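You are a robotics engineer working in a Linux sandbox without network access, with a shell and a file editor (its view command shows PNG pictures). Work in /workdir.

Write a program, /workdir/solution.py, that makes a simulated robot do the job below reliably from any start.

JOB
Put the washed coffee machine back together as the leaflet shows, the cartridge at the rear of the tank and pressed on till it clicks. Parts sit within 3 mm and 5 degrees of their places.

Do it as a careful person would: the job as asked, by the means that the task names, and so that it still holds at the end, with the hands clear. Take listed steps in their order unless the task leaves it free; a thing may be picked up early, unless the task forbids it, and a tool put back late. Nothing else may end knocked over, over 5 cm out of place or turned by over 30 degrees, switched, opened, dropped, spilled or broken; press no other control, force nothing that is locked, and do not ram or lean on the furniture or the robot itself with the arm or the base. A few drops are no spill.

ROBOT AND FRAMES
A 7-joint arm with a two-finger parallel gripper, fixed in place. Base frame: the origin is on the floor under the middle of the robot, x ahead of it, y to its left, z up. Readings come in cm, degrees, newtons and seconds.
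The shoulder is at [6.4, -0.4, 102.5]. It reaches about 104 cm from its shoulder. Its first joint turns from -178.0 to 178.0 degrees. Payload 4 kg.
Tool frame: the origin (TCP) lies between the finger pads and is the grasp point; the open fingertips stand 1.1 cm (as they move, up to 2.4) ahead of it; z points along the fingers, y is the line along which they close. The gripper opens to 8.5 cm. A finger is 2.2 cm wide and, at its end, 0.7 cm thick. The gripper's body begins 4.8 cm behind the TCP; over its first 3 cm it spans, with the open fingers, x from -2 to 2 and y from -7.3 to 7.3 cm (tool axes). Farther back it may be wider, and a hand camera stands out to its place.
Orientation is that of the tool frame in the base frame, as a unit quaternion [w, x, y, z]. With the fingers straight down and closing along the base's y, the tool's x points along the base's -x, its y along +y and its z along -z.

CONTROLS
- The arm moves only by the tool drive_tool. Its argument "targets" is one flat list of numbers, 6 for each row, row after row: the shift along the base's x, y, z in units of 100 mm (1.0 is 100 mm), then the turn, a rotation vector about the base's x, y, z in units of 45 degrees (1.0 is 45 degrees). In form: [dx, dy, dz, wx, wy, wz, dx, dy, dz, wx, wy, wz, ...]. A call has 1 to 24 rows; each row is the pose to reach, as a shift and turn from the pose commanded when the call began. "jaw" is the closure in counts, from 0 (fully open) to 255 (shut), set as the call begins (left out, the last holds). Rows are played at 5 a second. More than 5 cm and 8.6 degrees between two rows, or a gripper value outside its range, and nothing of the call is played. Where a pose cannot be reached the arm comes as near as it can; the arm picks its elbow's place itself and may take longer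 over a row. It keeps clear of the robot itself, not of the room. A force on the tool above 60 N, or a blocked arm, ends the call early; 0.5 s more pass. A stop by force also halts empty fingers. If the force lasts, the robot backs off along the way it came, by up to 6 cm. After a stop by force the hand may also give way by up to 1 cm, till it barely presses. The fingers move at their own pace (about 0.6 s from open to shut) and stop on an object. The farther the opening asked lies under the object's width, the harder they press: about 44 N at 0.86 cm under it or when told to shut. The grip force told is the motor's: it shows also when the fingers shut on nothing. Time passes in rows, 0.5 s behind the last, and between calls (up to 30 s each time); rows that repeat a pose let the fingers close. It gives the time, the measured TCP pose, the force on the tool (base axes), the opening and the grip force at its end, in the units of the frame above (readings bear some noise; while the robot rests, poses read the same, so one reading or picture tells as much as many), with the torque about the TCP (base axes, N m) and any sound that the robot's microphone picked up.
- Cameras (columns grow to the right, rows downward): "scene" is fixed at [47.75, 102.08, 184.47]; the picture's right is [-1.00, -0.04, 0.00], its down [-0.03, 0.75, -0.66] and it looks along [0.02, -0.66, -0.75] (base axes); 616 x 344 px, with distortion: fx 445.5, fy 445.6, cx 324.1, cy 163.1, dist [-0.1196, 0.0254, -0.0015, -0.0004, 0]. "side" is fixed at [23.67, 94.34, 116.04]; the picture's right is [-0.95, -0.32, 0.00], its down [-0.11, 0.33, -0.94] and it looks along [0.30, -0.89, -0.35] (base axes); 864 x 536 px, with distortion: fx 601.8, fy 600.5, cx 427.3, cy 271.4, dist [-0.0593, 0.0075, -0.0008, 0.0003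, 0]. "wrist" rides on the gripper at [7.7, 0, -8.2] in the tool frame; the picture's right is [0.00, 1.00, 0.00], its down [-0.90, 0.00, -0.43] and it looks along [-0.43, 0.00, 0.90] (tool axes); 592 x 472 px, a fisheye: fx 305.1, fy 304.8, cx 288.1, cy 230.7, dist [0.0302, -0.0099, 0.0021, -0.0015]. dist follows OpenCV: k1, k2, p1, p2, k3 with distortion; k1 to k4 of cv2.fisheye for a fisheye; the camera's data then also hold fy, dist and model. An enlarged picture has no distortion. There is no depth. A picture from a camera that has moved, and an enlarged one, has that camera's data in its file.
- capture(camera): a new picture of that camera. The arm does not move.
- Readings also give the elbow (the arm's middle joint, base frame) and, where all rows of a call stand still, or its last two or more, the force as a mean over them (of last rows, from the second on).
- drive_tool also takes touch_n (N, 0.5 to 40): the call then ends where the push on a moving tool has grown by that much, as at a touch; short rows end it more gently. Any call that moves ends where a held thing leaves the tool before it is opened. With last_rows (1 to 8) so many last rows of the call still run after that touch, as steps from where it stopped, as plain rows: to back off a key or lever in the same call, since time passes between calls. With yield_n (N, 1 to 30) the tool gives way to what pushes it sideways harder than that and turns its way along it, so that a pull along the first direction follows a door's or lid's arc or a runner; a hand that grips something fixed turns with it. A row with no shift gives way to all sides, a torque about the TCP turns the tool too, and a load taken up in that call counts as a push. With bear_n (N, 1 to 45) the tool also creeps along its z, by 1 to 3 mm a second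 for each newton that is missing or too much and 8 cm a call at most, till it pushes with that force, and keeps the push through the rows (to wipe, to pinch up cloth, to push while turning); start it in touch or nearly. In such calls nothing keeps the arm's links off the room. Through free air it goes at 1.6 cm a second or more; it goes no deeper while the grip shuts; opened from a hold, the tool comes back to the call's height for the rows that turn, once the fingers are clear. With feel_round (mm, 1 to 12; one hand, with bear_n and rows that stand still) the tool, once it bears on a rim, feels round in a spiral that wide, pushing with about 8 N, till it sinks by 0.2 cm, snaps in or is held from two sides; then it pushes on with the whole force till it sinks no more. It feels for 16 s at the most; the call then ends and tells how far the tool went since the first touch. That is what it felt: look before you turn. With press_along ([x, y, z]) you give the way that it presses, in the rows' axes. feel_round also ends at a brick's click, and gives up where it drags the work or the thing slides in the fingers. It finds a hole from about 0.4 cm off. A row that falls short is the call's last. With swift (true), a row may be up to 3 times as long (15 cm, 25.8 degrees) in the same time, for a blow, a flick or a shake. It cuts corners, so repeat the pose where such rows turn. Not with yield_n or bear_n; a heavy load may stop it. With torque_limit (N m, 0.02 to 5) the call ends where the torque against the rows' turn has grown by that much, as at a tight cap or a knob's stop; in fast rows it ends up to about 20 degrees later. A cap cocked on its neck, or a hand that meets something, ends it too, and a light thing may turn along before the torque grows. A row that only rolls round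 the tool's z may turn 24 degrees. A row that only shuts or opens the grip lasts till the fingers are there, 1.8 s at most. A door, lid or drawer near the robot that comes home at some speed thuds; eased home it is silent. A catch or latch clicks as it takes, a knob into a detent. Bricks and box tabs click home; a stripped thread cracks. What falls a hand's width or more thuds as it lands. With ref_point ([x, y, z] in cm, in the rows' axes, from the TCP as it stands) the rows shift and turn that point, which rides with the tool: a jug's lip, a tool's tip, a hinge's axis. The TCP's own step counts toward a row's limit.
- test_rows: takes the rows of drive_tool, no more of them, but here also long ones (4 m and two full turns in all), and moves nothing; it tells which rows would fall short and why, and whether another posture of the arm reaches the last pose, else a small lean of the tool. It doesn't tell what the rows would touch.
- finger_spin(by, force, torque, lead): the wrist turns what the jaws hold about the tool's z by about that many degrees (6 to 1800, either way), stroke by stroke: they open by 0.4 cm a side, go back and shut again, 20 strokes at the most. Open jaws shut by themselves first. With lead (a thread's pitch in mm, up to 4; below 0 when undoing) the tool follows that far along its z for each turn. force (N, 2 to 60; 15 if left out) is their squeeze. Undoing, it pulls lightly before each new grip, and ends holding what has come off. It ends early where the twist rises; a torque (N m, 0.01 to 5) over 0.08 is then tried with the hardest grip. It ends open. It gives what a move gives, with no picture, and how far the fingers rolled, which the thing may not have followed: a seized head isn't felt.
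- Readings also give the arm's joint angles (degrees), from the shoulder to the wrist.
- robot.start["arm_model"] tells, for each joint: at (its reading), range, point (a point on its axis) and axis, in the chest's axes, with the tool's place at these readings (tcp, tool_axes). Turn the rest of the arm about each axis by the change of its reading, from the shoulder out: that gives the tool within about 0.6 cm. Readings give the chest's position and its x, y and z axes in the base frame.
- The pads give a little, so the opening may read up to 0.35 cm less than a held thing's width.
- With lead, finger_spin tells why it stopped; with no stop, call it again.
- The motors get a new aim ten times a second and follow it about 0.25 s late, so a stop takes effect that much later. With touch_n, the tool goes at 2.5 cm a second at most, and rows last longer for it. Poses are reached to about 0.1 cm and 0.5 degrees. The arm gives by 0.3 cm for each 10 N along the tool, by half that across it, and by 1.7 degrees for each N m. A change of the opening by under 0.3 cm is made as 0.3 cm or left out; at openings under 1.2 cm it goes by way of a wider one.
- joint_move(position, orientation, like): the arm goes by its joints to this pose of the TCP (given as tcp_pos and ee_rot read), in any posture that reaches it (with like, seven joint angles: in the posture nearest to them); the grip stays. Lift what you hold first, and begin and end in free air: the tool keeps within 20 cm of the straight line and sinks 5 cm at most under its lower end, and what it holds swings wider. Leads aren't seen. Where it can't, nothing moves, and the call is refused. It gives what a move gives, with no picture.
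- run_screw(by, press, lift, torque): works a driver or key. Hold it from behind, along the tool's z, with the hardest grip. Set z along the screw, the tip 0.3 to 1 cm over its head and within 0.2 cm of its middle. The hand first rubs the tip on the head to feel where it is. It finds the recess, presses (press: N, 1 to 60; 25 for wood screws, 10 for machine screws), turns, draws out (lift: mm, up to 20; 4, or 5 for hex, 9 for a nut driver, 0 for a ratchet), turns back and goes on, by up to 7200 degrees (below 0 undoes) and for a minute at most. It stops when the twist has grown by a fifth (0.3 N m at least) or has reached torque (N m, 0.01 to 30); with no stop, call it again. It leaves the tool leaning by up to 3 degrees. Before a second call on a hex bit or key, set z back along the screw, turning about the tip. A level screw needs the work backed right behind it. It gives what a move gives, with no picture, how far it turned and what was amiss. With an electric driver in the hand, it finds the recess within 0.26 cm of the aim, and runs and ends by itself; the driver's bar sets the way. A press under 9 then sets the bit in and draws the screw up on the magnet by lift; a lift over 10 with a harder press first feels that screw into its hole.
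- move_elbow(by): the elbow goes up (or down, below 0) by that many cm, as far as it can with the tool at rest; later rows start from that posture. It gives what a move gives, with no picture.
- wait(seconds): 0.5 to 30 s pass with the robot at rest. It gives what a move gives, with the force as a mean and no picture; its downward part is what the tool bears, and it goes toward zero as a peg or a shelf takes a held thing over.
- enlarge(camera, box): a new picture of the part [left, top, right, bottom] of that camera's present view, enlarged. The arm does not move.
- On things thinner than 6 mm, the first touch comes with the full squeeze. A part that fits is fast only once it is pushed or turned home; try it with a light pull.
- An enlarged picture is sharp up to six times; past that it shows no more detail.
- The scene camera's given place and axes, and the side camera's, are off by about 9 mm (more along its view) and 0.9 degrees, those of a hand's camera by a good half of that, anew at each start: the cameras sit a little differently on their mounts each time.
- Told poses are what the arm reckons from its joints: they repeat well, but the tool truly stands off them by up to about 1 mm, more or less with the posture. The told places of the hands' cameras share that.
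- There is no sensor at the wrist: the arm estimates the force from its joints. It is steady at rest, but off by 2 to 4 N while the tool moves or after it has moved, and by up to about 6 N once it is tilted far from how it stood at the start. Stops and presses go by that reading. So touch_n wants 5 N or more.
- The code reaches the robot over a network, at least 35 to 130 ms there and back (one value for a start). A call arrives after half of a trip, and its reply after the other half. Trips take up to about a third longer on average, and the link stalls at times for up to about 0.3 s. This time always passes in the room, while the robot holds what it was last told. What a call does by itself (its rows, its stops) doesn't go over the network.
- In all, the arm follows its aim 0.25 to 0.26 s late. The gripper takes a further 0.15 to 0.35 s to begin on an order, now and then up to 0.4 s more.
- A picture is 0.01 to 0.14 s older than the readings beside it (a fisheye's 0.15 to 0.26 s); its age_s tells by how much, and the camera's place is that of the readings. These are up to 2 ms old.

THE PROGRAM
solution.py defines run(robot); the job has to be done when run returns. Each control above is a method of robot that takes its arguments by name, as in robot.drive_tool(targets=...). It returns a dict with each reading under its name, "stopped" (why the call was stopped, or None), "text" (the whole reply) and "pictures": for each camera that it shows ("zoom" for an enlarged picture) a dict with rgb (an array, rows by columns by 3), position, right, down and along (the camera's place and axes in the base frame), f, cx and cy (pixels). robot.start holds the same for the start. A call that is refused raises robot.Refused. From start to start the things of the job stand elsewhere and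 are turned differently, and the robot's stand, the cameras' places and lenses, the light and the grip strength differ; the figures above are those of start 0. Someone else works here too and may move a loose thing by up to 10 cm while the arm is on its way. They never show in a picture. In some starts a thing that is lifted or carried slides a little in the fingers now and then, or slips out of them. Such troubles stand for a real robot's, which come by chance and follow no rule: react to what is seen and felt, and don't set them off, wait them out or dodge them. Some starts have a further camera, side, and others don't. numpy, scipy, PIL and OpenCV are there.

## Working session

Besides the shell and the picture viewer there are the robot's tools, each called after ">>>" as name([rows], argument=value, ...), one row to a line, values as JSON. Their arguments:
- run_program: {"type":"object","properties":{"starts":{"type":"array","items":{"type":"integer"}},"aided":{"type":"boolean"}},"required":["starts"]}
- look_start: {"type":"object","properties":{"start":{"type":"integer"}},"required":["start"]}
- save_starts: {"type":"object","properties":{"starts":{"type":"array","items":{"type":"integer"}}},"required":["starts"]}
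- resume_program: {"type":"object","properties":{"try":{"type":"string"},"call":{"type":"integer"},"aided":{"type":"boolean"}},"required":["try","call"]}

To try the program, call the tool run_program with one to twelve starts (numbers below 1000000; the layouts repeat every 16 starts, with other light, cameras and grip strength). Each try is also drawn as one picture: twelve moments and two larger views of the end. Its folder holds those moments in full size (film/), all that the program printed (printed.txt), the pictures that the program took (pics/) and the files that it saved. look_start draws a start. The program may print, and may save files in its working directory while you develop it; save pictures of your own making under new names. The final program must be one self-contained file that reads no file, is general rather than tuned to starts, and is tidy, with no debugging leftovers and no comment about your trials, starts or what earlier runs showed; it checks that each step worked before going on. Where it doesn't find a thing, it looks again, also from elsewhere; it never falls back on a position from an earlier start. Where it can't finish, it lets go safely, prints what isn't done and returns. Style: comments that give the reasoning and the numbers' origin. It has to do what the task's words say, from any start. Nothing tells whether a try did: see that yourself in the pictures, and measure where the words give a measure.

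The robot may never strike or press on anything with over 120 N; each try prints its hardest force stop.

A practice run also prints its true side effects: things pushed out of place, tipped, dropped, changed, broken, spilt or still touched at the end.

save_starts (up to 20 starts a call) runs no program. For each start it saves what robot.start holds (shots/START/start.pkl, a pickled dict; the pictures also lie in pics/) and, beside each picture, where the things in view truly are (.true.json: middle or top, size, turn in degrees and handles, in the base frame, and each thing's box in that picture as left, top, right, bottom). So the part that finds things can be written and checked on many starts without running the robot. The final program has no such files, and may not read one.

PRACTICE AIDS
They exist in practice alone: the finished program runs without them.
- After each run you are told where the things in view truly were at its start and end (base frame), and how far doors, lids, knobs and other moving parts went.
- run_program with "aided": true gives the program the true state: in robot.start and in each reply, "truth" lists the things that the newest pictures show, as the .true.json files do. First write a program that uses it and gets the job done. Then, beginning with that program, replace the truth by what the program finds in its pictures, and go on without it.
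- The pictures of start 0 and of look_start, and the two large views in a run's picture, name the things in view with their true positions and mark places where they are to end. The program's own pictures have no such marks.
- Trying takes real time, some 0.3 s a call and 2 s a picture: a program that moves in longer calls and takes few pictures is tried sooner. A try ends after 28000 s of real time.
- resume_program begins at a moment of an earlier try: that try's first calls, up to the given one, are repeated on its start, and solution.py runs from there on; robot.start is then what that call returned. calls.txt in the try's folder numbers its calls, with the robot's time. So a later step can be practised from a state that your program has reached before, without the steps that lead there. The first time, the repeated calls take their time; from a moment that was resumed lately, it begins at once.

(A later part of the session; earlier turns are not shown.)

```bash
cd /workdir && cat src/h_job.py
```

```text
from g_look import *


# ----------------------------------------------------------------------------------------
# The job.
# ----------------------------------------------------------------------------------------
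# The force reading is off by up to 4 N in motion, so a touch counts from this much (N) on.
TOUCH = 7.0
# Steps of a quarter centimetre (cm a row): the arm runs on by one and a quarter after a touch, 10 N.
CREEP = 0.25
# A part waits this far (cm) over the rim of its seat while the camera lines it up.
HOVER = 1.2
# The job allows 0.3 cm and 5 degrees; this leaves room for the camera's error.
WITHIN = (0.23, 3.7)


class Job(Lookout):
    def __init__(self, robot):
        super().__init__(robot)
        self.surveyed = self.reviewed = self.clicked = False
        # For each part in the machine that has been checked: whether it sits well.
        self.checked = {}
        # How often each part has missed its seat, and how often it has been set right there.
        self.misses, self.mends = dict.fromkeys(ORDER, 0), dict.fromkeys(ORDER, 0)

    # ------------------------------------------------------------------ seats
    def in_machine(self, name):
        return self.scene.bases.get(name) == 'machine'

    def seat(self, name):
        """Where a part is to go: its place in the machine, moved as its carrier stands off its own."""
        poses, part = self.scene.poses, PARTS[name]
        pose = poses['machine'] @ part.seat
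        if not self.in_machine(part.carrier):
            return pose
        carrier = PARTS[part.carrier]
        entry = apply(part.seat, part.rim * Z)
        origin = apply(poses[part.carrier] @ inv(carrier.seat), entry) if carrier.turns else apply(
            poses[part.carrier], (0, 0, entry[2] - carrier.seat[2, 3]))
        towards = poses[part.carrier if carrier.turns else 'machine'][:3, 0]
        if name == 'outlet arm':
            towards = apply(poses['basket lid'], 3.7 * Z) - origin
        return shift(*origin[:2], pose[2, 3]) @ turn(Z, heading(towards))

    def station_pose(self, name, station):
        if station.base == 'block':
            return self.scene.poses['block'] @ inv(station.planner.block) @ station.pose
        return self.seat(name) if station.base else station.pose

    def settle(self, name, views):
        """Measures where a seated part stands, within the play that its seat leaves it."""
        part = PARTS[name]
        seat = self.scene.poses['machine'] @ self.holders[name]['machine']
        far, lean, spin = part.play
        guess = refine(views, Guess([(part.model, seat)], [far, far, 0, lean, lean, spin * bool(part.turns)], seat),
                       self.others(name), 0.3)
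        moved = inv(seat) @ guess.pose
        if guess.support > SURE and np.all(np.abs(np.r_[moved[:3, 3], rotvec(moved)]) < 2 * guess.give + 0.1):
            self.scene.poses[name] = guess.pose
            return guess.support
        return 0

    # ------------------------------------------------------------------ the part in the hand
    def refit_held(self, view):
        """Corrects how the part sits in the hand. The pads centre it between them; it can only
        slide along them and swing about the line along which they close. The camera sees a slide
        towards itself poorly, so the part is taken to have stayed unless it clearly hasn't."""
        (model, pose), pads = self.in_hand()[0], self.arm.pose @ shift(0, 0, fingertip(self.arm.opening) - 0.6)
        others = self.scene.bodies()
        best = Guess([(model, pose)], [0.03, 0.03, 0.03, 0.3, 0.5, 0.4], pads)
        fit([view], [best], others, 0.1)
        for drop, swing in itertools.product((0, 0.6), (0, -8, 8, -18, 18)):
            start = shift(0, 0, -drop) @ pads @ turn(Y, swing) @ inv(pads) @ pose
            guess = Guess([(model, start)], [0.2, 0.04, 0.2, 1, 3, 1.5], pads)
            fit([view], [guess], others, 0.35)
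            if guess.support > best.support + 0.04:
                best = guess
            if best.support > 0.65:
                break
        if best.support > 0.35:
            self.grip = inv(best.pose) @ self.arm.pose
        return best.support

    # ------------------------------------------------------------------ taking
    def grasp(self, name):
        """Shuts the fingers on a part; returns the station that it is at."""
        arm, scene, model = self.arm, self.scene, PARTS[name].model
        station, pose, tool, width, grip = Planner(arm, scene, name).next_step(self.seat(name))
        aim = inv(scene.poses[name]) @ tool
        try:
            self.travel(tool @ shift(0, 0, -station.approach), opened(width, station.gap), [name, 'machine'])
        except Trouble:
            scene.failed.append(tool)
            raise
        # It is looked at twice more on the way in, as it may be moved at any time.
        for back in (2.5, 0):
            middle = apply(scene.poses[name], model.middle)
            if self.refit(name, [self.view(middle, model.reach + 1.5)], 0.5) > 1.0:
                raise Trouble(f'the {name} has been moved')
            goal = scene.poses[name] @ aim
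            beside = goal @ shift(0, 0, (inv(goal) @ arm.pose)[2, 3])
            rows = [*paced(line(arm.pose, beside, 2), 0.4), *paced(line(beside, goal @ shift(0, 0, -back), 2), 0.45)]
            arm.play(rows + rows[-1:], touch_n=TOUCH)
            short = -(inv(goal) @ arm.pose)[2, 3] - back
            if short > 0.3:
                arm.glide(goal @ shift(0, 0, -station.approach))
                raise self.bump(tool, f'the fingers met something {short:.1f} cm short of the {name}')
        arm.open_to(max(width - 1.2, 0))
        if not -0.45 < arm.opening - width < 0.35 or arm.opening < 0.08:
            felt = arm.opening
            self.let_go(width, station)
            self.lose(name)
            scene.failed.append(tool)
            raise Trouble(f'the fingers shut to {felt:.1f} cm on the {name}, not to {width:.1f}')
        # The pads centre the part between them, but along them it stays where it was seen.
        miss = inv(goal) @ arm.pose
        self.grip, self.width = grip @ shift(miss[:3, 3] * [1, 0, 1]) @ turn(Y, rotvec(miss)[1]), arm.opening
        return station

    def take(self, name):
        arm, scene, model = self.arm, self.scene, PARTS[name].model
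        if PARTS[name].mark and name not in self.ends_told and name not in scene.bases:
            self.tell_ends(name)
        station = self.grasp(name)
        if station.base == 'block':
            self.holders[name]['block'] = inv(scene.poses['block']) @ scene.poses[name]
        scene.remove(name)
        self.held, start = name, arm.pose
        # The heaviest part weighs a few newtons; a pull far over that means that it is caught.
        arm.glide(shift(0, 0, station.depth + HOVER) @ start, 1.0, **({'touch_n': 20} if station.base else {}))
        self.feel_held()
        if arm.stopped:
            arm.glide(start, 0.5, touch_n=BUMP)
            self.lost[name] = apply(self.in_hand()[0][1], model.middle)
            self.let_go(self.width, station)
            raise self.bump(start, f'the {name} is caught')
        self.refit_held(self.view(apply(self.in_hand()[0][1], model.middle), model.reach + 1))

    def let_go(self, width, station):
        """Opens the fingers and draws them back along their length."""
        self.arm.open_to(opened(width, station.gap) + 0.1)
        self.held = None
        self.arm.glide(self.arm.pose @ shift(0, 0, -station.approach), 1.0)

    # ------------------------------------------------------------------ putting
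    def put(self, name, to_seat):
        """Brings the held part to its seat, or to the next place on its way there."""
        arm, scene, width = self.arm, self.scene, self.width
        station, pose, tool, _, _ = Planner(arm, scene, name, (self.grip, width)).next_step(self.seat(name), to_seat)
        fall = (pose - station.pose)[2, 3]
        likeness, roll = inv(station.pose) @ shift(0, 0, -fall) @ pose, inv(pose @ self.grip) @ tool

        def tool_at(height):
            return shift(0, 0, height) @ self.station_pose(name, station) @ likeness @ self.grip @ roll

        hover = station.depth + HOVER
        if station.base:
            self.holders[name][station.base] = inv(scene.poses[station.base]) @ station.pose @ likeness
        try:
            self.travel(tool_at(hover), watch=[station.base or 'machine'])
        except Trouble:
            scene.failed.append(tool)
            raise
        for _ in range(3):
            self.line_up(name, station)
            miss = inv(tool_at(hover)) @ arm.pose
            far, angle = np.linalg.norm(miss[:3, 3]), np.linalg.norm(rotvec(miss))
            if far > 2 or angle > 12:
                raise Trouble(f'the {name} is {far:.1f} cm and {angle:.0f} degrees off its line')
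            arm.glide(tool_at(hover), 0.5)
            if far < 0.3 and angle < 1.5:
                break
        clicks, pressed_on = arm.clicks, name == 'cartridge' and station.base == 'machine'
        left = self.lower(name, station, tool_at, fall)
        if left or (pressed_on and not self.press(clicks)):
            self.misses[name] += 1
            arm.glide(tool_at(hover), 1.0, touch_n=20)
            message = f'the {name} stops {left:.1f} cm short' if left else "the cartridge doesn't click"
            raise Trouble(message) if station.base else self.bump(tool, message)
        self.held, scene.poses[name] = None, self.station_pose(name, station) @ likeness
        if station.base:
            self.holders[name][station.base] = inv(scene.poses[station.base]) @ scene.poses[name]
            scene.bases[name] = station.base
        if pressed_on:
            self.straighten()
        self.let_go(width, station)

    def line_up(self, name, station):
        """Measures the part in the hand and what it is to go into, in one picture."""
        model, pose = self.in_hand()[0]
        entry = apply(self.station_pose(name, station), station.depth * Z)
        view = self.view((entry + apply(pose, model.middle)) / 2, max(model.reach + 2, 7))
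        if self.refit_held(view) < 0.35 and station.base:
            self.misses[name] += 1
            raise Trouble(f"the {name} isn't seen where it was in the hand")
        if station.base:
            self.refit(station.base, [view], 0.35)
        if station.base == 'machine':
            for guide in (PARTS[name].carrier, {'tank lid': 'pipe', 'outlet arm': 'basket lid'}.get(name)):
                if self.in_machine(guide):
                    self.settle(guide, [view])

    def lower(self, name, station, tool_at, fall):
        """Lowers the part by feel, and feels round where it stops on a rim. Returns how far short
        it stays, 0 if it is home."""
        arm, part = self.arm, PARTS[name]
        lead, aside = np.zeros(3), np.zeros(3)
        if name == 'tank lid' and station.base == 'machine':
            # The pipe may lean by half a centimetre; the lid's hole fetches it and sets it upright.
            lead[:2] = (apply(self.scene.poses['pipe'], 11.7 * Z) - self.seat(name)[:3, 3])[:2]
        if fall > 1 and self.misses[name]:
            # Feeling round would take the hand deeper than there is room, so each new try aims a little aside.
            aside = 0.2 * radial(137.5 * self.misses[name])
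        end = fall or -0.7
        heights = np.r_[np.arange((arm.pose - tool_at(0))[2, 3], end, -CREEP), end, end]
        arm.play([shift(aside + lead * np.clip((height - 1.0) / 0.8, 0, 1)) @ tool_at(height) for height in heights],
                 touch_n=TOUCH)
        # Home and stuck are told apart half way up the rim; the cartridge has its last 0.8 cm pressed.
        slack = 0.3 if fall else min(part.rim / 2, 0.7) if station.base == 'machine' else 1.0
        slack += 0.8 * (name == 'cartridge' and station.base == 'machine')
        for reach in (4, 7, None):
            self.feel_held()
            left = (arm.pose - tool_at(fall))[2, 3]
            if left < slack:
                return 0
            if reach is None or fall > 1 or not station.base:
                return left
            arm.bear(9, feel_round=reach)

    def press(self, clicks):
        """Presses the cartridge on, step by step up to the 45 N of the hardest push fit, till it
        clicks. Half way it feels round, as it may stand on the spigot's edge."""
        arm, top = self.arm, self.arm.pose[2, 3]
        for force in (12, 17, 22, 27, 33, 39, 45):
            # Sinking by twice the spigot's height, the hand can only be sliding down the handle.
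            if arm.clicks > clicks or top - arm.pose[2, 3] > 1.7:
                break
            arm.bear(force, **({'feel_round': 4} if force == 33 else {}))
        arm.bear(5)
        self.clicked = arm.clicks > clicks
        return self.clicked

    def straighten(self):
        """The cartridge rocks on its spigot and stays as it is left, so its top is moved over its foot."""
        for _ in range(4):
            self.settle('cartridge', [self.view(apply(self.scene.poses['cartridge'], 7.5 * Z), 3.5)])
            lean = 8.7 * self.scene.poses['cartridge'][:3, 2] * [1, 1, 0]
            if np.linalg.norm(lean) < 0.15:
                break
            self.arm.glide(shift(-lean) @ self.arm.pose, 0.3, touch_n=BUMP)
            self.scene.poses['cartridge'] = self.seat('cartridge')

    # ------------------------------------------------------------------ checking
    def measure(self, name, views):
        """Fits a part in the machine both as seated and as lying anyhow; keeps the better pose.
        Returns its support and whether it is in its place."""
        part, scene = PARTS[name], self.scene
        support = self.settle(name, views)
        free = refine(views, self.guess(name), self.others(name), 0.5)
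        if free.support > max(support + 0.06, SEEN):
            support, scene.poses[name] = free.support, free.pose
        far, angle = min((offset(part.model, scene.poses[name], self.seat(name) @ likeness, part.turns)
                          for likeness in part.likenesses()), key=lambda off: off[1])
        # The pipe and the scoop lean in their sockets, which moves their middles by 0.2 cm.
        return support, far < WITHIN[0] + 0.2 * (name in ('pipe', 'scoop')) and angle < WITHIN[1]

    def sits(self, name):
        """Whether a part sits well: by a look from where the hand is or, in doubt, from all round."""
        model, pose = self.scene.bodies([name])[0]
        support, placed_well = self.measure(name, [self.view(apply(pose, model.middle), model.reach + 2)])
        if support < GOOD or not placed_well:
            views = self.look_round(apply(pose, model.middle + model.half * Z), 26, model.reach + 4, 3)
            self.refit('machine', views)
            support, placed_well = self.measure(name, views)
        if support < SEEN:
            self.lose(name)
            raise Trouble(f'the {name} is not in its seat')
        return placed_well and (name != 'cartridge' or self.clicked)

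    def review(self):
        """Looks the machine over from three sides, for parts that have come out of place."""
        views = self.look_round(apply(self.scene.poses['machine'], 13 * Z), 34, 17, 3)
        self.refit('machine', views)
        for name in filter(self.in_machine, ORDER):
            body = self.scene.bodies([name])[0]
            # A part that is mostly covered by now can't be judged again.
            if sum(len(view.edges(body, self.others(name))['points']) for view in views) > 150:
                support, self.checked[name] = self.measure(name, views)
                if support < SEEN:
                    self.lose(name)
        self.bumped = False

    # ------------------------------------------------------------------ the steps
    def step(self):
        """Does the next thing that is to be done; tells whether there was one."""
        if not self.surveyed:
            self.survey()
            self.surveyed = True
        self.find_lost()
        self.checked = {name: well for name, well in self.checked.items() if self.in_machine(name)}
        name = next((name for name in ORDER if name not in self.checked), None)
        if self.checked and (self.bumped or not (name or self.reviewed)):
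            self.review()
            self.reviewed = not name
        elif self.held:
            # After two misses the part is set down and taken again, for a grip that is known exactly.
            again = self.misses[self.held] % 3 == 2
            self.misses[self.held] += again
            self.put(self.held, to_seat=self.held == name and not again)
        elif name is None:
            return False
        elif not self.in_machine(name):
            self.take(name)
        elif (well := self.sits(name)) or self.mends[name] >= 2:
            self.checked[name] = well
        else:
            self.mends[name] += 1
            print(f"The {name} doesn't sit well and is set right.")
            if name == 'cartridge' and self.clicked:
                station = self.grasp(name)
                self.straighten()
                self.let_go(self.width, station)
            else:
                self.take(name)
        return True

    def work(self):
        """Takes step after step. Each part is allowed eight troubles, and thirty steps in all."""
        troubles, steps = collections.Counter(), collections.Counter()
        while True:
            stage = len(self.checked)
            steps[stage] += 1
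            if steps[stage] > 30 or troubles[stage] > 8:
                raise Trouble('trying again is of no use')
            try:
                if not self.step():
                    return
            except Missing:
                raise
            except Trouble as trouble:
                print(f'Trying again: {trouble}.')
                troubles[stage] += 1

    def stand_down(self):
        """Sets down what is in the hand and lifts the hand clear."""
        arm = self.arm
        with contextlib.suppress(Trouble):
            if self.held:
                self.put(self.held, to_seat=False)
        with contextlib.suppress(Trouble):
            if self.held:
                # With no better place to be reached, it goes on whatever is under it.
                arm.glide(shift(0, 0, self.scene.height - arm.pose[2, 3]) @ arm.pose, 2 * CREEP, touch_n=TOUCH)
                arm.open_to(opened(self.width))
            arm.play(paced(arm.rise(arm.pose, 12)), touch_n=BUMP)


def run(robot):
    job = Job(robot)
    try:
        job.work()
    except Trouble as trouble:
        print(f'Stopping: {trouble}.')
        job.stand_down()
    open_steps = [name for name in ORDER if not job.checked.get(name)]
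    print(f'Not done: {", ".join(open_steps)}.' if open_steps else 'The coffee machine is together again.')
```

```bash
cd /workdir && sed -i 's#/workdir/runs/\$1\*/log.txt#/workdir/runs/$1/log.txt#' lg && ls runs | tail -20 && cat dev/spy.py && cat dev/t_route.py && cat runs/016_start7/printed.txt | cut -c1-220 | head -40
```

```text
014_start5
014_start6
014_start7
014_start9
015_start0
015_start1
015_start13
015_start3
015_start5
015_start6
015_start7
015_start9
016_start0
016_start1
016_start13
016_start2
016_start3
016_start4
016_start7
016_start9
import pickle, time as _time, traceback
np.set_printoptions(suppress=True, precision=2, linewidth=200)
class Spy:
    def __init__(s, r):
        s.r = r; s.start = r.start; s.Refused = r.Refused; s.n = 0; s.t = r.start.get('time_s', 0)
        s.things = {t['name']: t for t in r.start.get('truth', []) or []}; s.fresh = set(); s.log = open('log.txt', 'w'); s.depth = 0
    def say(s, *a):
        _print(f'[{s.n:4d} {s.t:6.1f}]', ' ' * s.depth + ' '.join(str(x) for x in a), file=s.log, flush=True)
    def __getattr__(s, k):
        f = getattr(s.r, k)
        def g(**kw):
            try: rep = f(**kw)
            except Exception as e:
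                s.n += 1; s.say('REFUSED', k, e); raise
            s.n += 1; s.t = rep.get('time_s', s.t)
            if rep.get('truth') and k in ('enlarge', 'capture'):
                s.fresh = {t['name'] for t in rep['truth']}
                for t in rep['truth']: s.things[t['name']] = t
            if k not in ('enlarge', 'capture'):
                o = {a: b for a, b in kw.items() if a not in ('targets', 'position', 'orientation', 'like')}
                snd = [(a, b) for a, b in rep.items() if 'sound' in a or 'hear' in a]
                s.say('.', k[:5], len(kw.get('targets', [])) // 6, o or '', np.array(rep['tcp_pos']), 'F', np.array(rep.get('mean force', rep['contact_force'])), 'w', rep['gripper_width'],
                      'q', np.round(rep['joint angles']).astype(int), rep['stopped'] or '', snd or '')
                if rep.get('heard') and rep['heard'] != 'snap': print('HEARD', s.n, rep['heard'], JOB.held)
            return rep
        return g
SPY = None; JOB = None; SHOTS = []
def errors(names):
    out = []
    tp = truth_poses([t for n, t in SPY.things.items() if n in SPY.fresh])
    for n in names:
        pose = JOB.in_hand()[0][1] if n == JOB.held else JOB.scene.poses.get(n)
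        if pose is None or n not in tp or n in ('leaflet', 'block'): continue
        m = PARTS[n].model; t = [t for t in SPY.things.values() if TRUTH_NAMES.get(t['name']) == n][0]
        d = apply(pose, m.middle + (n == 'machine') * np.array([0, 0.2, -0.125])) - t['centre']; k = PARTS[n].turns
        yaw = (heading(pose[:3, 0]) - t['yaw'] + 180 / k) % (360 / k) - 180 / k if k else 0
        out.append(f"{n}: d{d} yaw {yaw:.1f} tilt {angle_between(pose[:3, 2], Z):.1f}/{t.get('tilt', 0)}")
    return '; '.join(out)
def state():
    return dict(poses={k: v.copy() for k, v in JOB.scene.poses.items()}, bases=dict(JOB.scene.bases), table=JOB.scene.table.copy(), mount=JOB.camera.mount.copy(), held=JOB.held, grip=JOB.grip,
                width=JOB.width, lost=dict(JOB.lost), n=SPY.n, t=SPY.t, tool=JOB.arm.pose, angles=JOB.arm.angles, opening=JOB.arm.opening,
                extra={k: copy.deepcopy(v) for k, v in vars(JOB).items() if k not in ('arm', 'scene', 'camera', 'held', 'grip', 'width', 'lost')}, things=dict(SPY.things), fresh=set(SPY.fresh))
def traced(cls, name, after=None, keep=False):
    f = getattr(cls, name)
    def g(self, *a, **kw):
        SPY.say('>', name, *[x for x in a if isinstance(x, str)]); SPY.depth += 1; t = _time.process_time()
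        if keep: SHOTS.append(dict(kind='state', what=name, args=[x for x in a if isinstance(x, str)], **state()))
        try: r = f(self, *a, **kw)
        except Exception as e:
            SPY.depth -= 1; SPY.say('<!', name, repr(e)); raise
        SPY.depth -= 1
        if after: SPY.say('<', name, after(self, r, *a), f'({_time.process_time() - t:.1f}s)')
        return r
    setattr(cls, name, g)
def describe(pl):
    out = []
    for st, g in pl.path:
        w = st.cost[:, g].argmin(); T = st.tool(w, g)
        out.append(f"{st.base or 't'}[{angle_between(T[:3,2],-Z):.0f}{'r%d'%st.ways[w][1] if st.ways[w][1] else ''}{'f%.1f'%st.ways[w][2] if st.ways[w][2] else ''} c{st.cost[w,g]:.1f}]")
    gs = [g for _, g in pl.path[::2]]
    return ' '.join(out) + ' grips ' + ' '.join(f'{apply(pl.grips[g],(0,0,fingertip(pl.widths[g])))}a{heading(pl.grips[g][:3,1]):.0f}w{pl.widths[g]:.1f}/c{pl.costs[g]:.1f}' for g in gs)
_fit = fit
def fit(views, guesses, others, *a, **kw):
    before = [g.pose.copy() for g in guesses]
    _fit(views, guesses, others, *a, **kw)
    names = {id(p.model): n for n, p in PARTS.items()}
    for g, b in zip(guesses, before):
        m = g.bodies[0][0]
        SPY.say('fit', names.get(id(m)), f'sup {g.support:.2f} n {g.count} moved', apply(g.pose, m.middle) - apply(b, m.middle), rotvec(g.pose @ inv(b)))
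_view = Camera.view
def view(self, *a):
    v = _view(self, *a)
    if SHOTS and 'after' not in SHOTS[-1]: pass
    SHOTS.append(dict(state(), kind='view', jpg=cv2.imencode('.png', v.rgb)[1], told=v.told, f=v.f, centre=v.centre))
    SPY.say('view', SPY.n); return v
Camera.view = view
_init = Job.__init__
def init(self, robot):
    global JOB
    JOB = self; _init(self, robot)
Job.__init__ = init
traced(Planner, 'next_step', lambda s, r, *a: describe(s))
traced(Job, 'survey', lambda s, r: 'mount ' + str(s.camera.mount[:3, 3]) + str(rotvec(s.camera.mount)) + f' h {s.scene.height:.2f} lost {list(s.lost)}')
for _n in ('take', 'put'): traced(Job, _n, lambda s, r, n, *a: errors([n, 'machine']), True)
for _n in ('refit', 'line_up', 'measure', 'sits', 'tell_ends', 'find', 'find_in_holder', 'settle'): traced(Job, _n, lambda s, r, n, *a: f'{r} ' + errors(dict.fromkeys([n, PARTS[n].carrier] if s.held == n else [n])))
traced(Job, 'refit_held', lambda s, r, *a: f'{r} ' + errors([s.held]))
for _n in ('lower', 'press'): traced(Job, _n, lambda s, r, *a: r)
for _n in ('travel', 'calibrate', 'let_go', 'review', 'straighten'): traced(Job, _n)
def verdict():
    """true end places against the seats (needs aided)"""
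    if not SPY.things: return ''
    for cam in ('wrist', 'scene'): SPY.capture(camera=cam)
    T = {TRUTH_NAMES.get(k): t for k, t in SPY.things.items()}
    m = T['machine']; M = shift(m['centre']) @ turn(Z, m['yaw']) @ shift(-PARTS['machine'].model.middle - [0, 0.2, -0.125]); out = []
    for n in ORDER:
        p = PARTS[n]; t = T.get(n)
        if t is None: out.append(n + ' ?'); continue
        d = apply(inv(M), t['centre']) - apply(p.seat, p.model.middle); k = p.turns
        yaw = (t['yaw'] - m['yaw'] + 180 / k) % (360 / k) - 180 / k if k else 0
        if np.linalg.norm(d) > 0.22 or abs(yaw) > 2.5 or t.get('tilt', 0) > 2: out.append(f"{n} {d} yaw {yaw:.0f} tilt {t.get('tilt')}")
    return 'OFF: ' + '; '.join(out)
_print = print
def print(*a):
    if SPY: SPY.say('PRINT', *a)
    _print(f'[{SPY.n}]' if SPY else '', *a)
_run = run
def run(robot):
    global SPY
    SPY = Spy(robot)
    try:
        if 'RESUME' in globals():
            first = pickle.loads(RESUME); SPY.start = first['start']; st = first['state']; SPY.n = st['n']; SPY.things = st['things']
            def survey(self):
                self.arm.note(SPY.drive_tool(targets=[0.0] * 6)); self.scene.poses, self.scene.bases = st['poses'], st['bases']; self.scene.table[:] = st['table']; self.camera.mount = st['mount']
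                self.held, self.grip, self.width, self.lost = st['held'], st['grip'], st['width'], st['lost']; vars(self).update(st['extra'])
            Job.survey = survey
        _run(SPY)
    except Exception:
        SPY.say(traceback.format_exc()); print(traceback.format_exc()[-400:])
    finally:
        if JOB is not None and hasattr(JOB, 'lost'): SHOTS.append(dict(kind='state', what='end', args=[], **state()))
        pickle.dump(dict(shots=SHOTS, start={k: v for k, v in SPY.start.items()}), open('shots.pkl', 'wb'))
        try: print(verdict())
        except Exception as e: print('verdict', repr(e))
        print('calls', SPY.n, 'time', SPY.t, 'cpu', round(_time.process_time()))
from show import *
from h_job import *
class R: pass
def job_at(run,n,what=None):
    d=loadrun(run); st=[s for s in d['shots'] if s['kind']=='state' and s['n']==n and (what is None or s['what']==what)][0]
    r=R(); r.start=d['start']; job=Job(r); job.scene.poses={k:frame(p[:3,3],*p[:3,:3].T) for k,p in st['poses'].items()}; job.scene.bases=st['bases']; job.scene.table[:]=st['table']; job.camera.mount=st['mount']
    job.held,job.grip,job.width,job.lost=st['held'],st['grip'],st['width'],st['lost']; vars(job).update(st['extra'])
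    job.arm.pose,job.arm.angles,job.arm.opening=st['tool'],st['angles'],st['opening']
    return job
if __name__=='__main__':
    job=job_at('015_start1',113); arm,scene=job.arm,job.scene
    pl=Planner(arm,scene,'cartridge',(job.grip,job.width)); station,pose,tool,_,_=pl.next_step(job.seat('cartridge'))
    goal=shift(0,0,1.2)@tool; print(goal, arm.posture(goal), arm.posture(arm.pose))
    balls=job.balls()
    lowest=[np.min(placed(p,balls)@[0,0,1,-1]) for p in (arm.pose,goal)]
    for height in scene.height+np.arange(14.5,52,6):
        up,down=(arm.rise(p,height-low) for p,low in zip((arm.pose,goal),lowest))
        angles=np.linspace(arm.angles_for(up[-1],arm.angles[4]),arm.angles_for(down[-1],arm.posture(goal)[3]),41); over=arm.forward(angles)
        print(height,[scene.clearance(arm_balls(arm,l,balls)).min().round(2) for l in (up,over,down)], down[-1][:3,3], over[:,2,3].min())
        if height<90: print(scene.clearance(arm_balls(arm,down,balls)), down[:,:3,3])
[125] HEARD 125 thud pipe
[125] Trying again: the pipe has slipped out of the fingers.
[129] Trying again: no grip gets the pipe to its place.
[129] Trying again: no grip gets the pipe to its place.
[129] Trying again: no grip gets the pipe to its place.
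[129] Trying again: no grip gets the pipe to its place.
[129] Trying again: no grip gets the pipe to its place.
[129] Trying again: no grip gets the pipe to its place.
[129] Trying again: no grip gets the pipe to its place.
[129] Trying again: no grip gets the pipe to its place.
[129] Stopping: trying again is of no use.
[130] Not done: pipe, tank lid, jug, jug lid, tube, bracket, basket, mesh, basket lid, scoop, outlet arm.
[132] OFF: pipe [ -7.71   6.68 -16.6 ] yaw 0 tilt 90; tank lid [-30.45  17.15 -20.47] yaw -79 tilt 0; jug [19.59  6.24 -2.63] yaw -9 tilt 0; jug lid [37.89  2.4  -9.9 ] yaw 0 tilt 0; tube [-34.76 -10.06  -4.2 ] yaw 0 til
[132] calls 132 time 301.7 cpu 375
```

```bash
cd /workdir && cat dev/mock.py && cat dev/show.py && cat dev/truthpose.py && cat dev/t_true.py dev/t_hist.py
```

```text
"""mock.py START [fail..] : runs solution.py (dev or final) against a kinematic mock with perfect sight"""
import sys, os, pickle, json, glob, numpy as np, time
from scipy.spatial.transform import Rotation as R
os.makedirs(f'/workdir/tmp/mock{sys.argv[1]}', exist_ok=True); os.chdir(f'/workdir/tmp/mock{sys.argv[1]}')
src = open('/workdir/solution.py').read(); G = {'__name__': 'sol'}
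patch = '''
def fit(views, guesses, others, *a, **k):
    for g in guesses: g.support, g.count = 0.8, 300
def _find(self, name, views, around, radius, rests):
    if name not in TRUE: return False
    self.scene.move(name, TRUE[name] @ inv(self.scene.poses.setdefault(name, TRUE[name]))); self.lost.pop(name, None); return True
Lookout.find = _find
Lookout.tell_ends = lambda self, name: self.ends_told.add(name)
'''
i = src.find('import pickle, time as _time'); src = src + patch if i < 0 else src[:i] + patch + src[i:]
exec(compile(src, 'solution.py', 'exec'), G); exec(open('/workdir/dev/truthpose.py').read(), G)
n = int(sys.argv[1]); th = {}
for f in glob.glob(f'/workdir/shots/{n}/pics/*.true.json'):
    for t in json.load(open(f))['things']: th[t['name']] = t
G['TRUE'] = G['truth_poses'](th.values())
jobs = []; init = G['Job'].__init__
def init2(s, r): jobs.append(s); init(s, r)
G['Job'].__init__ = init2
class Robot:
    class Refused(Exception): pass
    def __init__(s):
        s.start = pickle.load(open(f'/workdir/shots/{n}/start.pkl', 'rb')); s.p = np.array(s.start['tcp_pos'], float); s.r = R.from_quat(np.roll(s.start['ee_rot'], -1))
        s.w = 8.5; s.q = s.start['joint angles']; s.t = 0; s.calls = 0; s.pics = 0
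    def pose(s): T = np.eye(4); T[:3, :3] = s.r.as_matrix(); T[:3, 3] = s.p; return T
    def reply(s, **k):
        s.calls += 1
        return dict(time_s=s.t, tcp_pos=list(s.p), ee_rot=list(np.roll(s.r.as_quat(), 1)), contact_force=[0, 0, 0], gripper_width=s.w, stopped=None, text='', **{'joint angles': list(s.q)}, **k)
    def drive_tool(s, targets, jaw=None, **o):
        rows = np.reshape(targets, (-1, 6)); assert 1 <= len(rows) <= 24; d = np.diff(np.vstack([np.zeros(6), rows]), axis=0)
        assert np.linalg.norm(d[:, :3], axis=1).max() <= .5 and np.linalg.norm(d[:, 3:], axis=1).max() * 45 <= 8.6, d
        s.p = s.p + rows[-1, :3] * 10; s.r = R.from_rotvec(rows[-1, 3:] * 45, degrees=True) * s.r; s.t += .5 + .2 * len(rows)
        if np.abs(rows).max() > 0: s.q = jobs[0].arm.angles_for(s.pose(), s.q[4])
        if jaw is not None:
            s.w = 8.5 * (1 - jaw / 255); fr = sys._getframe()
            while fr and fr.f_code.co_name not in ('grasp', 'let_go', 'travel'): fr = fr.f_back
            if fr and fr.f_code.co_name == 'grasp': s.w = fr.f_locals['width']
        return s.reply(**({'heard': 'snap'} if o.get('bear_n', 0) > 20 else {}))
    def joint_move(s, position, orientation, like):
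        s.p = np.array(position); s.r = R.from_quat(np.roll(orientation, -1)); s.q = like; s.t += 4; return s.reply()
    def capture(s, camera): return {}
    def enlarge(s, camera, box):
        T = s.pose() @ jobs[0].camera.on_tool; w = s.start['pictures']['wrist']; k = 592 / (box[2] - box[0]); s.pics += 1
        return dict(pictures=dict(zoom=dict(rgb=np.zeros((592, 592, 3), np.uint8), position=T[:3, 3], right=T[:3, 0], down=T[:3, 1], along=T[:3, 2], f=w['f'] * k * .8, cx=(w['cx'] - box[0]) * k, cy=(w['cy'] - box[1]) * k)))
rb = Robot(); t = time.time(); G['run'](rb); print(n, 'calls', rb.calls, 'pics', rb.pics, 'sim', round(rb.t), 'real', round(time.time() - t))
"""show.py RUN n1 n2 ... : views (by call number) with the scene as believed just after them"""
from data import *
import argparse
ap=argparse.ArgumentParser(); ap.add_argument('run'); ap.add_argument('n',nargs='+'); ap.add_argument('-c',type=int,default=3); ap.add_argument('-s',type=int,default=500); ap.add_argument('-b',action='store_true'); ap.add_argument('-p',action='store_true')
def loadrun(run):
    run=glob.glob(f'/workdir/runs/{run}*')[0] if not os.path.isdir(f'/workdir/runs/{run}') else f'/workdir/runs/{run}'
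    return pickle.load(open(run+'/shots.pkl','rb'))
def getview(d,n):
    i=[k for k,s in enumerate(d['shots']) if s['kind']=='view' and s['n']==n][0]; s=d['shots'][i]; nx=d['shots'][min(i+1,len(d['shots'])-1)]
    cam=Cam(); cam.table=nx['table']; cam.mount=nx['mount']
    return mkview(dict(s,rgb=cv2.imdecode(s['jpg'],1)),cam),s,nx
def bodies_of(st,tool):
    b=[(PARTS[k].model,p) for k,p in st['poses'].items()]
    if st['held']: b.append((PARTS[st['held']].model,tool@inv(st['grip'])))
    return b
if __name__=='__main__':
    a=ap.parse_args(); d=loadrun(a.run); ns=[]
    for x in a.n:
        if '-' in x: lo,hi=map(int,x.split('-')); ns+=[s['n'] for s in d['shots'] if s['kind']=='view' and lo<=s['n']<=hi]
        else: ns.append(int(x))
    ims=[]
    for n in ns:
        v,s,nx=getview(d,n); st=s if a.b or nx['held']!=s['held'] else nx
        b=[x for x in bodies_of(st,v.tool) if v.nears(x)]
        im=draw(v,[] if a.p else b,size=a.s); cv2.putText(im,str(n),(5,20),0,.6,(255,255,0),2); ims.append(im)
    sheet(ims,min(a.c,len(ims)))
TRUTH_NAMES = {'coffee machine': 'machine', 'water tank': 'tank', 'riser pipe': 'pipe', 'tank lid': 'tank lid', 'coffee jug': 'jug', 'jug lid': 'jug lid',
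  'mixing tube': 'tube', 'basket bracket': 'bracket', 'filter basket': 'basket', 'mesh filter': 'mesh', 'basket lid': 'basket lid', 'outlet arm': 'outlet arm',
  'coffee scoop': 'scoop', 'filter cartridge': 'cartridge', 'drying block': 'block', 'leaflet': 'leaflet'}
def truth_poses(things):
    out = {}
    for t in things:
        n = TRUTH_NAMES.get(t['name'])
        if n is None: continue
        R = turn(Z, t['yaw'])
        if n == 'cartridge': R = R @ turn(Y, t['tilt'])
        if n == 'scoop': R = R @ turn(X, t['tilt'])
        out[n] = shift(t['centre']) @ R @ shift(-PARTS[n].model.middle)
    if 'block' not in out and 'tube' in out: out['block'] = out['tube'] @ shift(0, 0, -.4)
    return out
"""t_true.py RUN n.. : views with the true poses overlaid"""
from show import *
d=loadrun(sys.argv[1]); ims=[]
for n in map(int,sys.argv[2:]):
    v,s,nx=getview(d,n); tp=truth_poses([t for k,t in s['things'].items()])
    b=[(PARTS[k].model,p) for k,p in tp.items() if k not in('leaflet','block')]
    b=[x for x in b if v.nears(x)]
    im=draw(v,b,size=700); cv2.putText(im,str(n),(5,20),0,.6,(255,255,0),2); ims.append(im)

sheet(ims,2)
"""t_hist.py RUN part : truth of a part over the views"""
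from show import *
d=loadrun(sys.argv[1]); last=None
k=[a for a,b in TRUTH_NAMES.items() if b==sys.argv[2]][0]
for s in d['shots']:
    if k in s['fresh'] and s['kind']=='view':
        t=s['things'][k]; cur=(t['centre'],t['yaw'],t.get('tilt'))
        if cur!=last: print(s['n'],cur,s['held'],s['tool'][:3,3])
        last=cur
print({a:b for a,b in s['things'][k].items()})
```

```bash
cd /workdir && W=230 ./lg 016_start7 108 131 'fit |view' | head -60; cd dev && python3 show.py 016_start7 120-129 -c 3 -s 450
```

```text
[ 108 230.0] . drive 5 {'jaw': 195} [45.18 46.13 93.69] F [-1.35 -1.08 2.85] w 2.04 q [48 38 -1 74 -1 58 7] 
[ 109 231.8] . drive 6 [44.9 45.67 96.67] F [-1.2 -1.2 2.1] w 2.04 q [48 36 -1 72 -1 62 7] 
[ 109 231.8] < put cartridge: d[ 0.04 0.02 -0.15] yaw 0.0 tilt 0.4/0; machine: d[ 0.1 0.09 -0.05] yaw -0.4 tilt 0.0/0 (0.6s)
[ 109 231.8] > sits cartridge
[ 110 231.8] > measure cartridge
[ 110 231.8] > settle cartridge
[ 110 231.8] < settle 0.7083932925797606 cartridge: d[ 0.03 0. -0.15] yaw 0.0 tilt 0.1/0 (0.0s)
[ 110 231.8] < measure (np.float64(0.7083932925797606), np.True_) cartridge: d[ 0.03 0. -0.15] yaw 0.0 tilt 0.1/0 (0.1s)
[ 110 231.8] < sits True cartridge: d[ 0.03 0. -0.15] yaw 0.0 tilt 0.1/0 (0.1s)
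[ 110 231.8] > take pipe
[ 110 231.8] > next_step
[ 110 231.8] < next_step block[0 c0.0] machine[0 c0.1] grips [0. 0. 9.]a90w1.2/c0.0 (0.3s)
[ 110 231.8] > travel
[ 111 233.5] . drive 2 [44.89 45.64 99.96] F [-1.3 -0.8 0. ] w 2.04 q [48 35 -1 68 -1 68 7] 
[ 112 236.7] . joint 0 [15.14 52.18 99.93] F [ 0.7 -0.7 0.3] w 2.04 q [79 32 -2 71 1 76 53] 
[ 113 238.2] . drive 5 {'jaw': 189} [15.19 52.19 99.91] F [ 0.77 -0.66 0.31] w 2.04 q [79 32 -2 71 1 76 53] 
[ 116 242.8] . drive 5 {'touch_n': 12.0} [15.23 52.21 91.76] F [-1.7 0.2 2.8] w 2.04 q [78 36 -2 80 2 64 53] 
[ 118 245.9] . drive 12 {'touch_n': 7.0} [15.03 52.14 88.27] F [-0.9 -0.1 2.5] w 2.04 q [79 38 -1 83 1 58 53] 
[ 120 248.5] . drive 10 {'touch_n': 7.0} [15.14 52.09 85.77] F [ 0.1 -1. 2. ] w 2.04 q [79 40 -1 85 1 55 54] 
[ 121 250.5] . drive 5 {'jaw': 255} [15.14 52.09 85.91] F [-0.13 -0.75 1.63] w 1.2 q [79 40 -2 85 1 55 54] 
[ 122 252.9] . drive 7 {'touch_n': 20} [15.12 52.16 89.84] F [-0.5 -1.9 1.4] w 1.2 q [79 37 -2 82 1 61 53] 
[ 123 252.9] > refit_held
[ 123 252.9] < refit_held 0.8429423305063876 pipe: d[-0.03 0.1 -0.07] yaw 0.0 tilt 0.1/0 (0.0s)
[ 123 252.9] < take pipe: d[-0.03 0.1 -0.07] yaw 0.0 tilt 0.1/0; machine: d[ 0.13 0.08 -0.05] yaw -0.5 tilt 0.0/0 (1.3s)
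[ 123 252.9] > put pipe
[ 123 252.9] > next_step
[ 123 252.9] < next_step machine[0 c0.1] grips [0.06 0.02 9.11]a90w1.2/c0.0 (0.1s)
[ 123 252.9] > travel
[ 124 254.9] . drive 6 [ 15.16 52.08 109.08] F [ 0.2 -1.1 -0.2] w 1.2 q [79 31 -2 57 1 92 54] 
[ 125 260.5] . joint 0 [ 36.49 47.37 109.13] F [-0.8 -0.6 2.6] w 0.0 q [ 57 37 0 46 0 97 -48] the held thing left the tool; the commanded pose is now the measured one [('heard', 'thud')]
[ 125 260.5] PRINT HEARD 125 thud pipe
[ 125 260.5] <! travel Trouble('the pipe has slipped out of the fingers')
[ 125 260.5] <! put Trouble('the pipe has slipped out of the fingers')
[ 125 260.5] PRINT Trying again: the pipe has slipped out of the fingers.
[ 125 260.5] > travel
[ 126 263.2] . joint 0 [ 32.6 42.77 108.26] F [-0.2 0.3 3.5] w 0.0 q [ 58 18 -1 79 2 72 -10] 
[ 127 265.6] . drive 5 {'jaw': 0} [ 32.66 42.77 108.28] F [-0.32 0.4 3.42] w 8.52 q [ 58 18 -1 79 2 72 -10] 
[ 128 266.3] . drive 1 {'touch_n': 12.0} [ 32.66 42.76 108.29] F [-0.9 0.3 2.8] w 8.52 q [ 58 18 -2 79 2 71 -10] 
[ 129 266.3] > find_in_holder pipe
[ 129 266.3] < find_in_holder False (0.3s)
[ 129 266.3] > find pipe
[ 129 266.3] < find True pipe: d[ 0.35 -0.11 -0.05] yaw 0.0 tilt 90.0/90 (0.2s)
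[ 129 266.3] > take pipe
[ 129 266.3] > next_step
[ 129 266.3] <! next_step Trouble('no grip gets the pipe to its place')
[ 129 266.3] <! take Trouble('no grip gets the pipe to its place')
[ 129 266.3] PRINT Trying again: no grip gets the pipe to its place.
[ 129 266.3] > take pipe
[ 129 266.3] > next_step
[ 129 266.3] <! next_step Trouble('no grip gets the pipe to its place')
[ 129 266.3] <! take Trouble('no grip gets the pipe to its place')
[ 129 266.3] PRINT Trying again: no grip gets the pipe to its place.
[ 129 266.3] > take pipe
[ 129 266.3] > next_step
[ 129 266.3] <! next_step Trouble('no grip gets the pipe to its place')
[ 129 266.3] <! take Trouble('no grip gets the pipe to its place')
[ 129 266.3] PRINT Trying again: no grip gets the pipe to its place.
[ 129 266.3] > take pipe
[ 129 266.3] > next_step
[ 129 266.3] <! next_step Trouble('no grip gets the pipe to its place')
```

View /workdir/tmp/a.png

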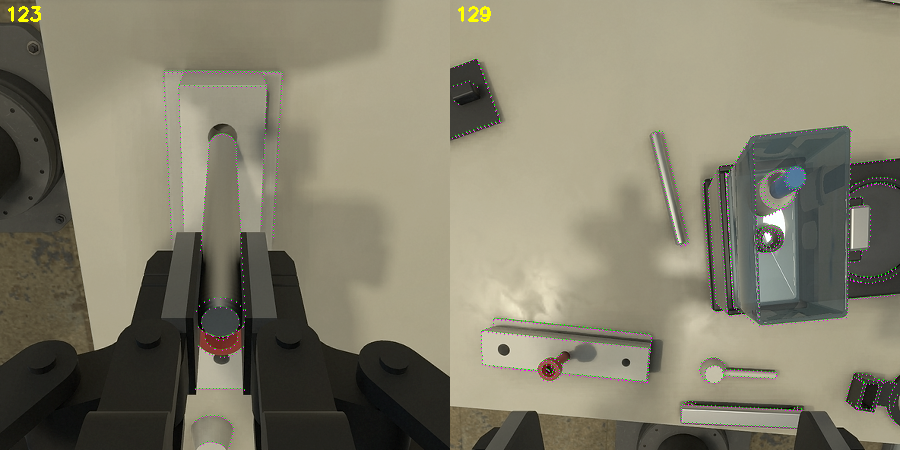

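```bash
cd /workdir && for r in runs/01[3-6]_*; do echo "$r: $(grep -c slipped $r/printed.txt) $(grep -E 'slipped|HEARD' $r/printed.txt | sed 's/Trying again: the //; s/ has slipped out of the fingers./ SLIP/' | cut -c1-50 | tr '\n' ';')"; done; cat runs/016_start1/printed.txt | cut -c1-200
```

```text
runs/013_start2: 0 
runs/014_start0: 0 
runs/014_start1: 0 
runs/014_start13: 0 
runs/014_start3: 0 
runs/014_start5: 0 
runs/014_start6: 0 
runs/014_start7: 0 
runs/014_start9: 0 
runs/015_start0: 0 
runs/015_start1: 0 
runs/015_start13: 0 [172] HEARD 172 thud None;
runs/015_start3: 0 
runs/015_start5: 0 
runs/015_start6: 0 
runs/015_start7: 0 
runs/015_start9: 0 
runs/016_start0: 0 
runs/016_start1: 4 [90] HEARD 90 thud cartridge;[90] cartridge SLIP;[108] HEARD 108 thud cartridge;[108] cartridge SLIP;[411] jug SLIP;[710] HEARD 710 thud basket lid;[710] basket lid SLIP;
runs/016_start13: 0 
runs/016_start2: 0 
runs/016_start3: 0 
runs/016_start4: 0 
runs/016_start7: 1 [125] HEARD 125 thud pipe;[125] pipe SLIP;
runs/016_start9: 0 
[53] Trying again: the machine is not where it was.
[90] HEARD 90 thud cartridge
[90] Trying again: the cartridge has slipped out of the fingers.
[108] HEARD 108 thud cartridge
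[108] Trying again: the cartridge has slipped out of the fingers.
[262] Trying again: the jug stops 0.4 cm short.
[273] Trying again: the jug stops 0.2 cm short.
[304] Trying again: the jug stops 0.5 cm short.
[317] Trying again: the jug stops 0.3 cm short.
[360] The jug doesn't sit well and is set right.
[380] Trying again: the jug stops 0.4 cm short.
[391] Trying again: the jug stops 0.4 cm short.
[411] Trying again: the jug has slipped out of the fingers.
[471] The jug lid doesn't sit well and is set right.
[506] The jug lid doesn't sit well and is set right.
[609] The basket doesn't sit well and is set right.
[665] The mesh doesn't sit well and is set right.
[710] HEARD 710 thud basket lid
[710] Trying again: the basket lid has slipped out of the fingers.
[784] Trying again: the scoop has been moved.
[847] Not done: tank lid, jug, outlet arm.
[849] OFF: jug [ 0.21  0.06 -0.03] yaw 4 tilt 0; mesh [-0.27  0.08 -0.03] yaw 0 tilt 1
[849] calls 849 time 1901.0 cpu 158
```

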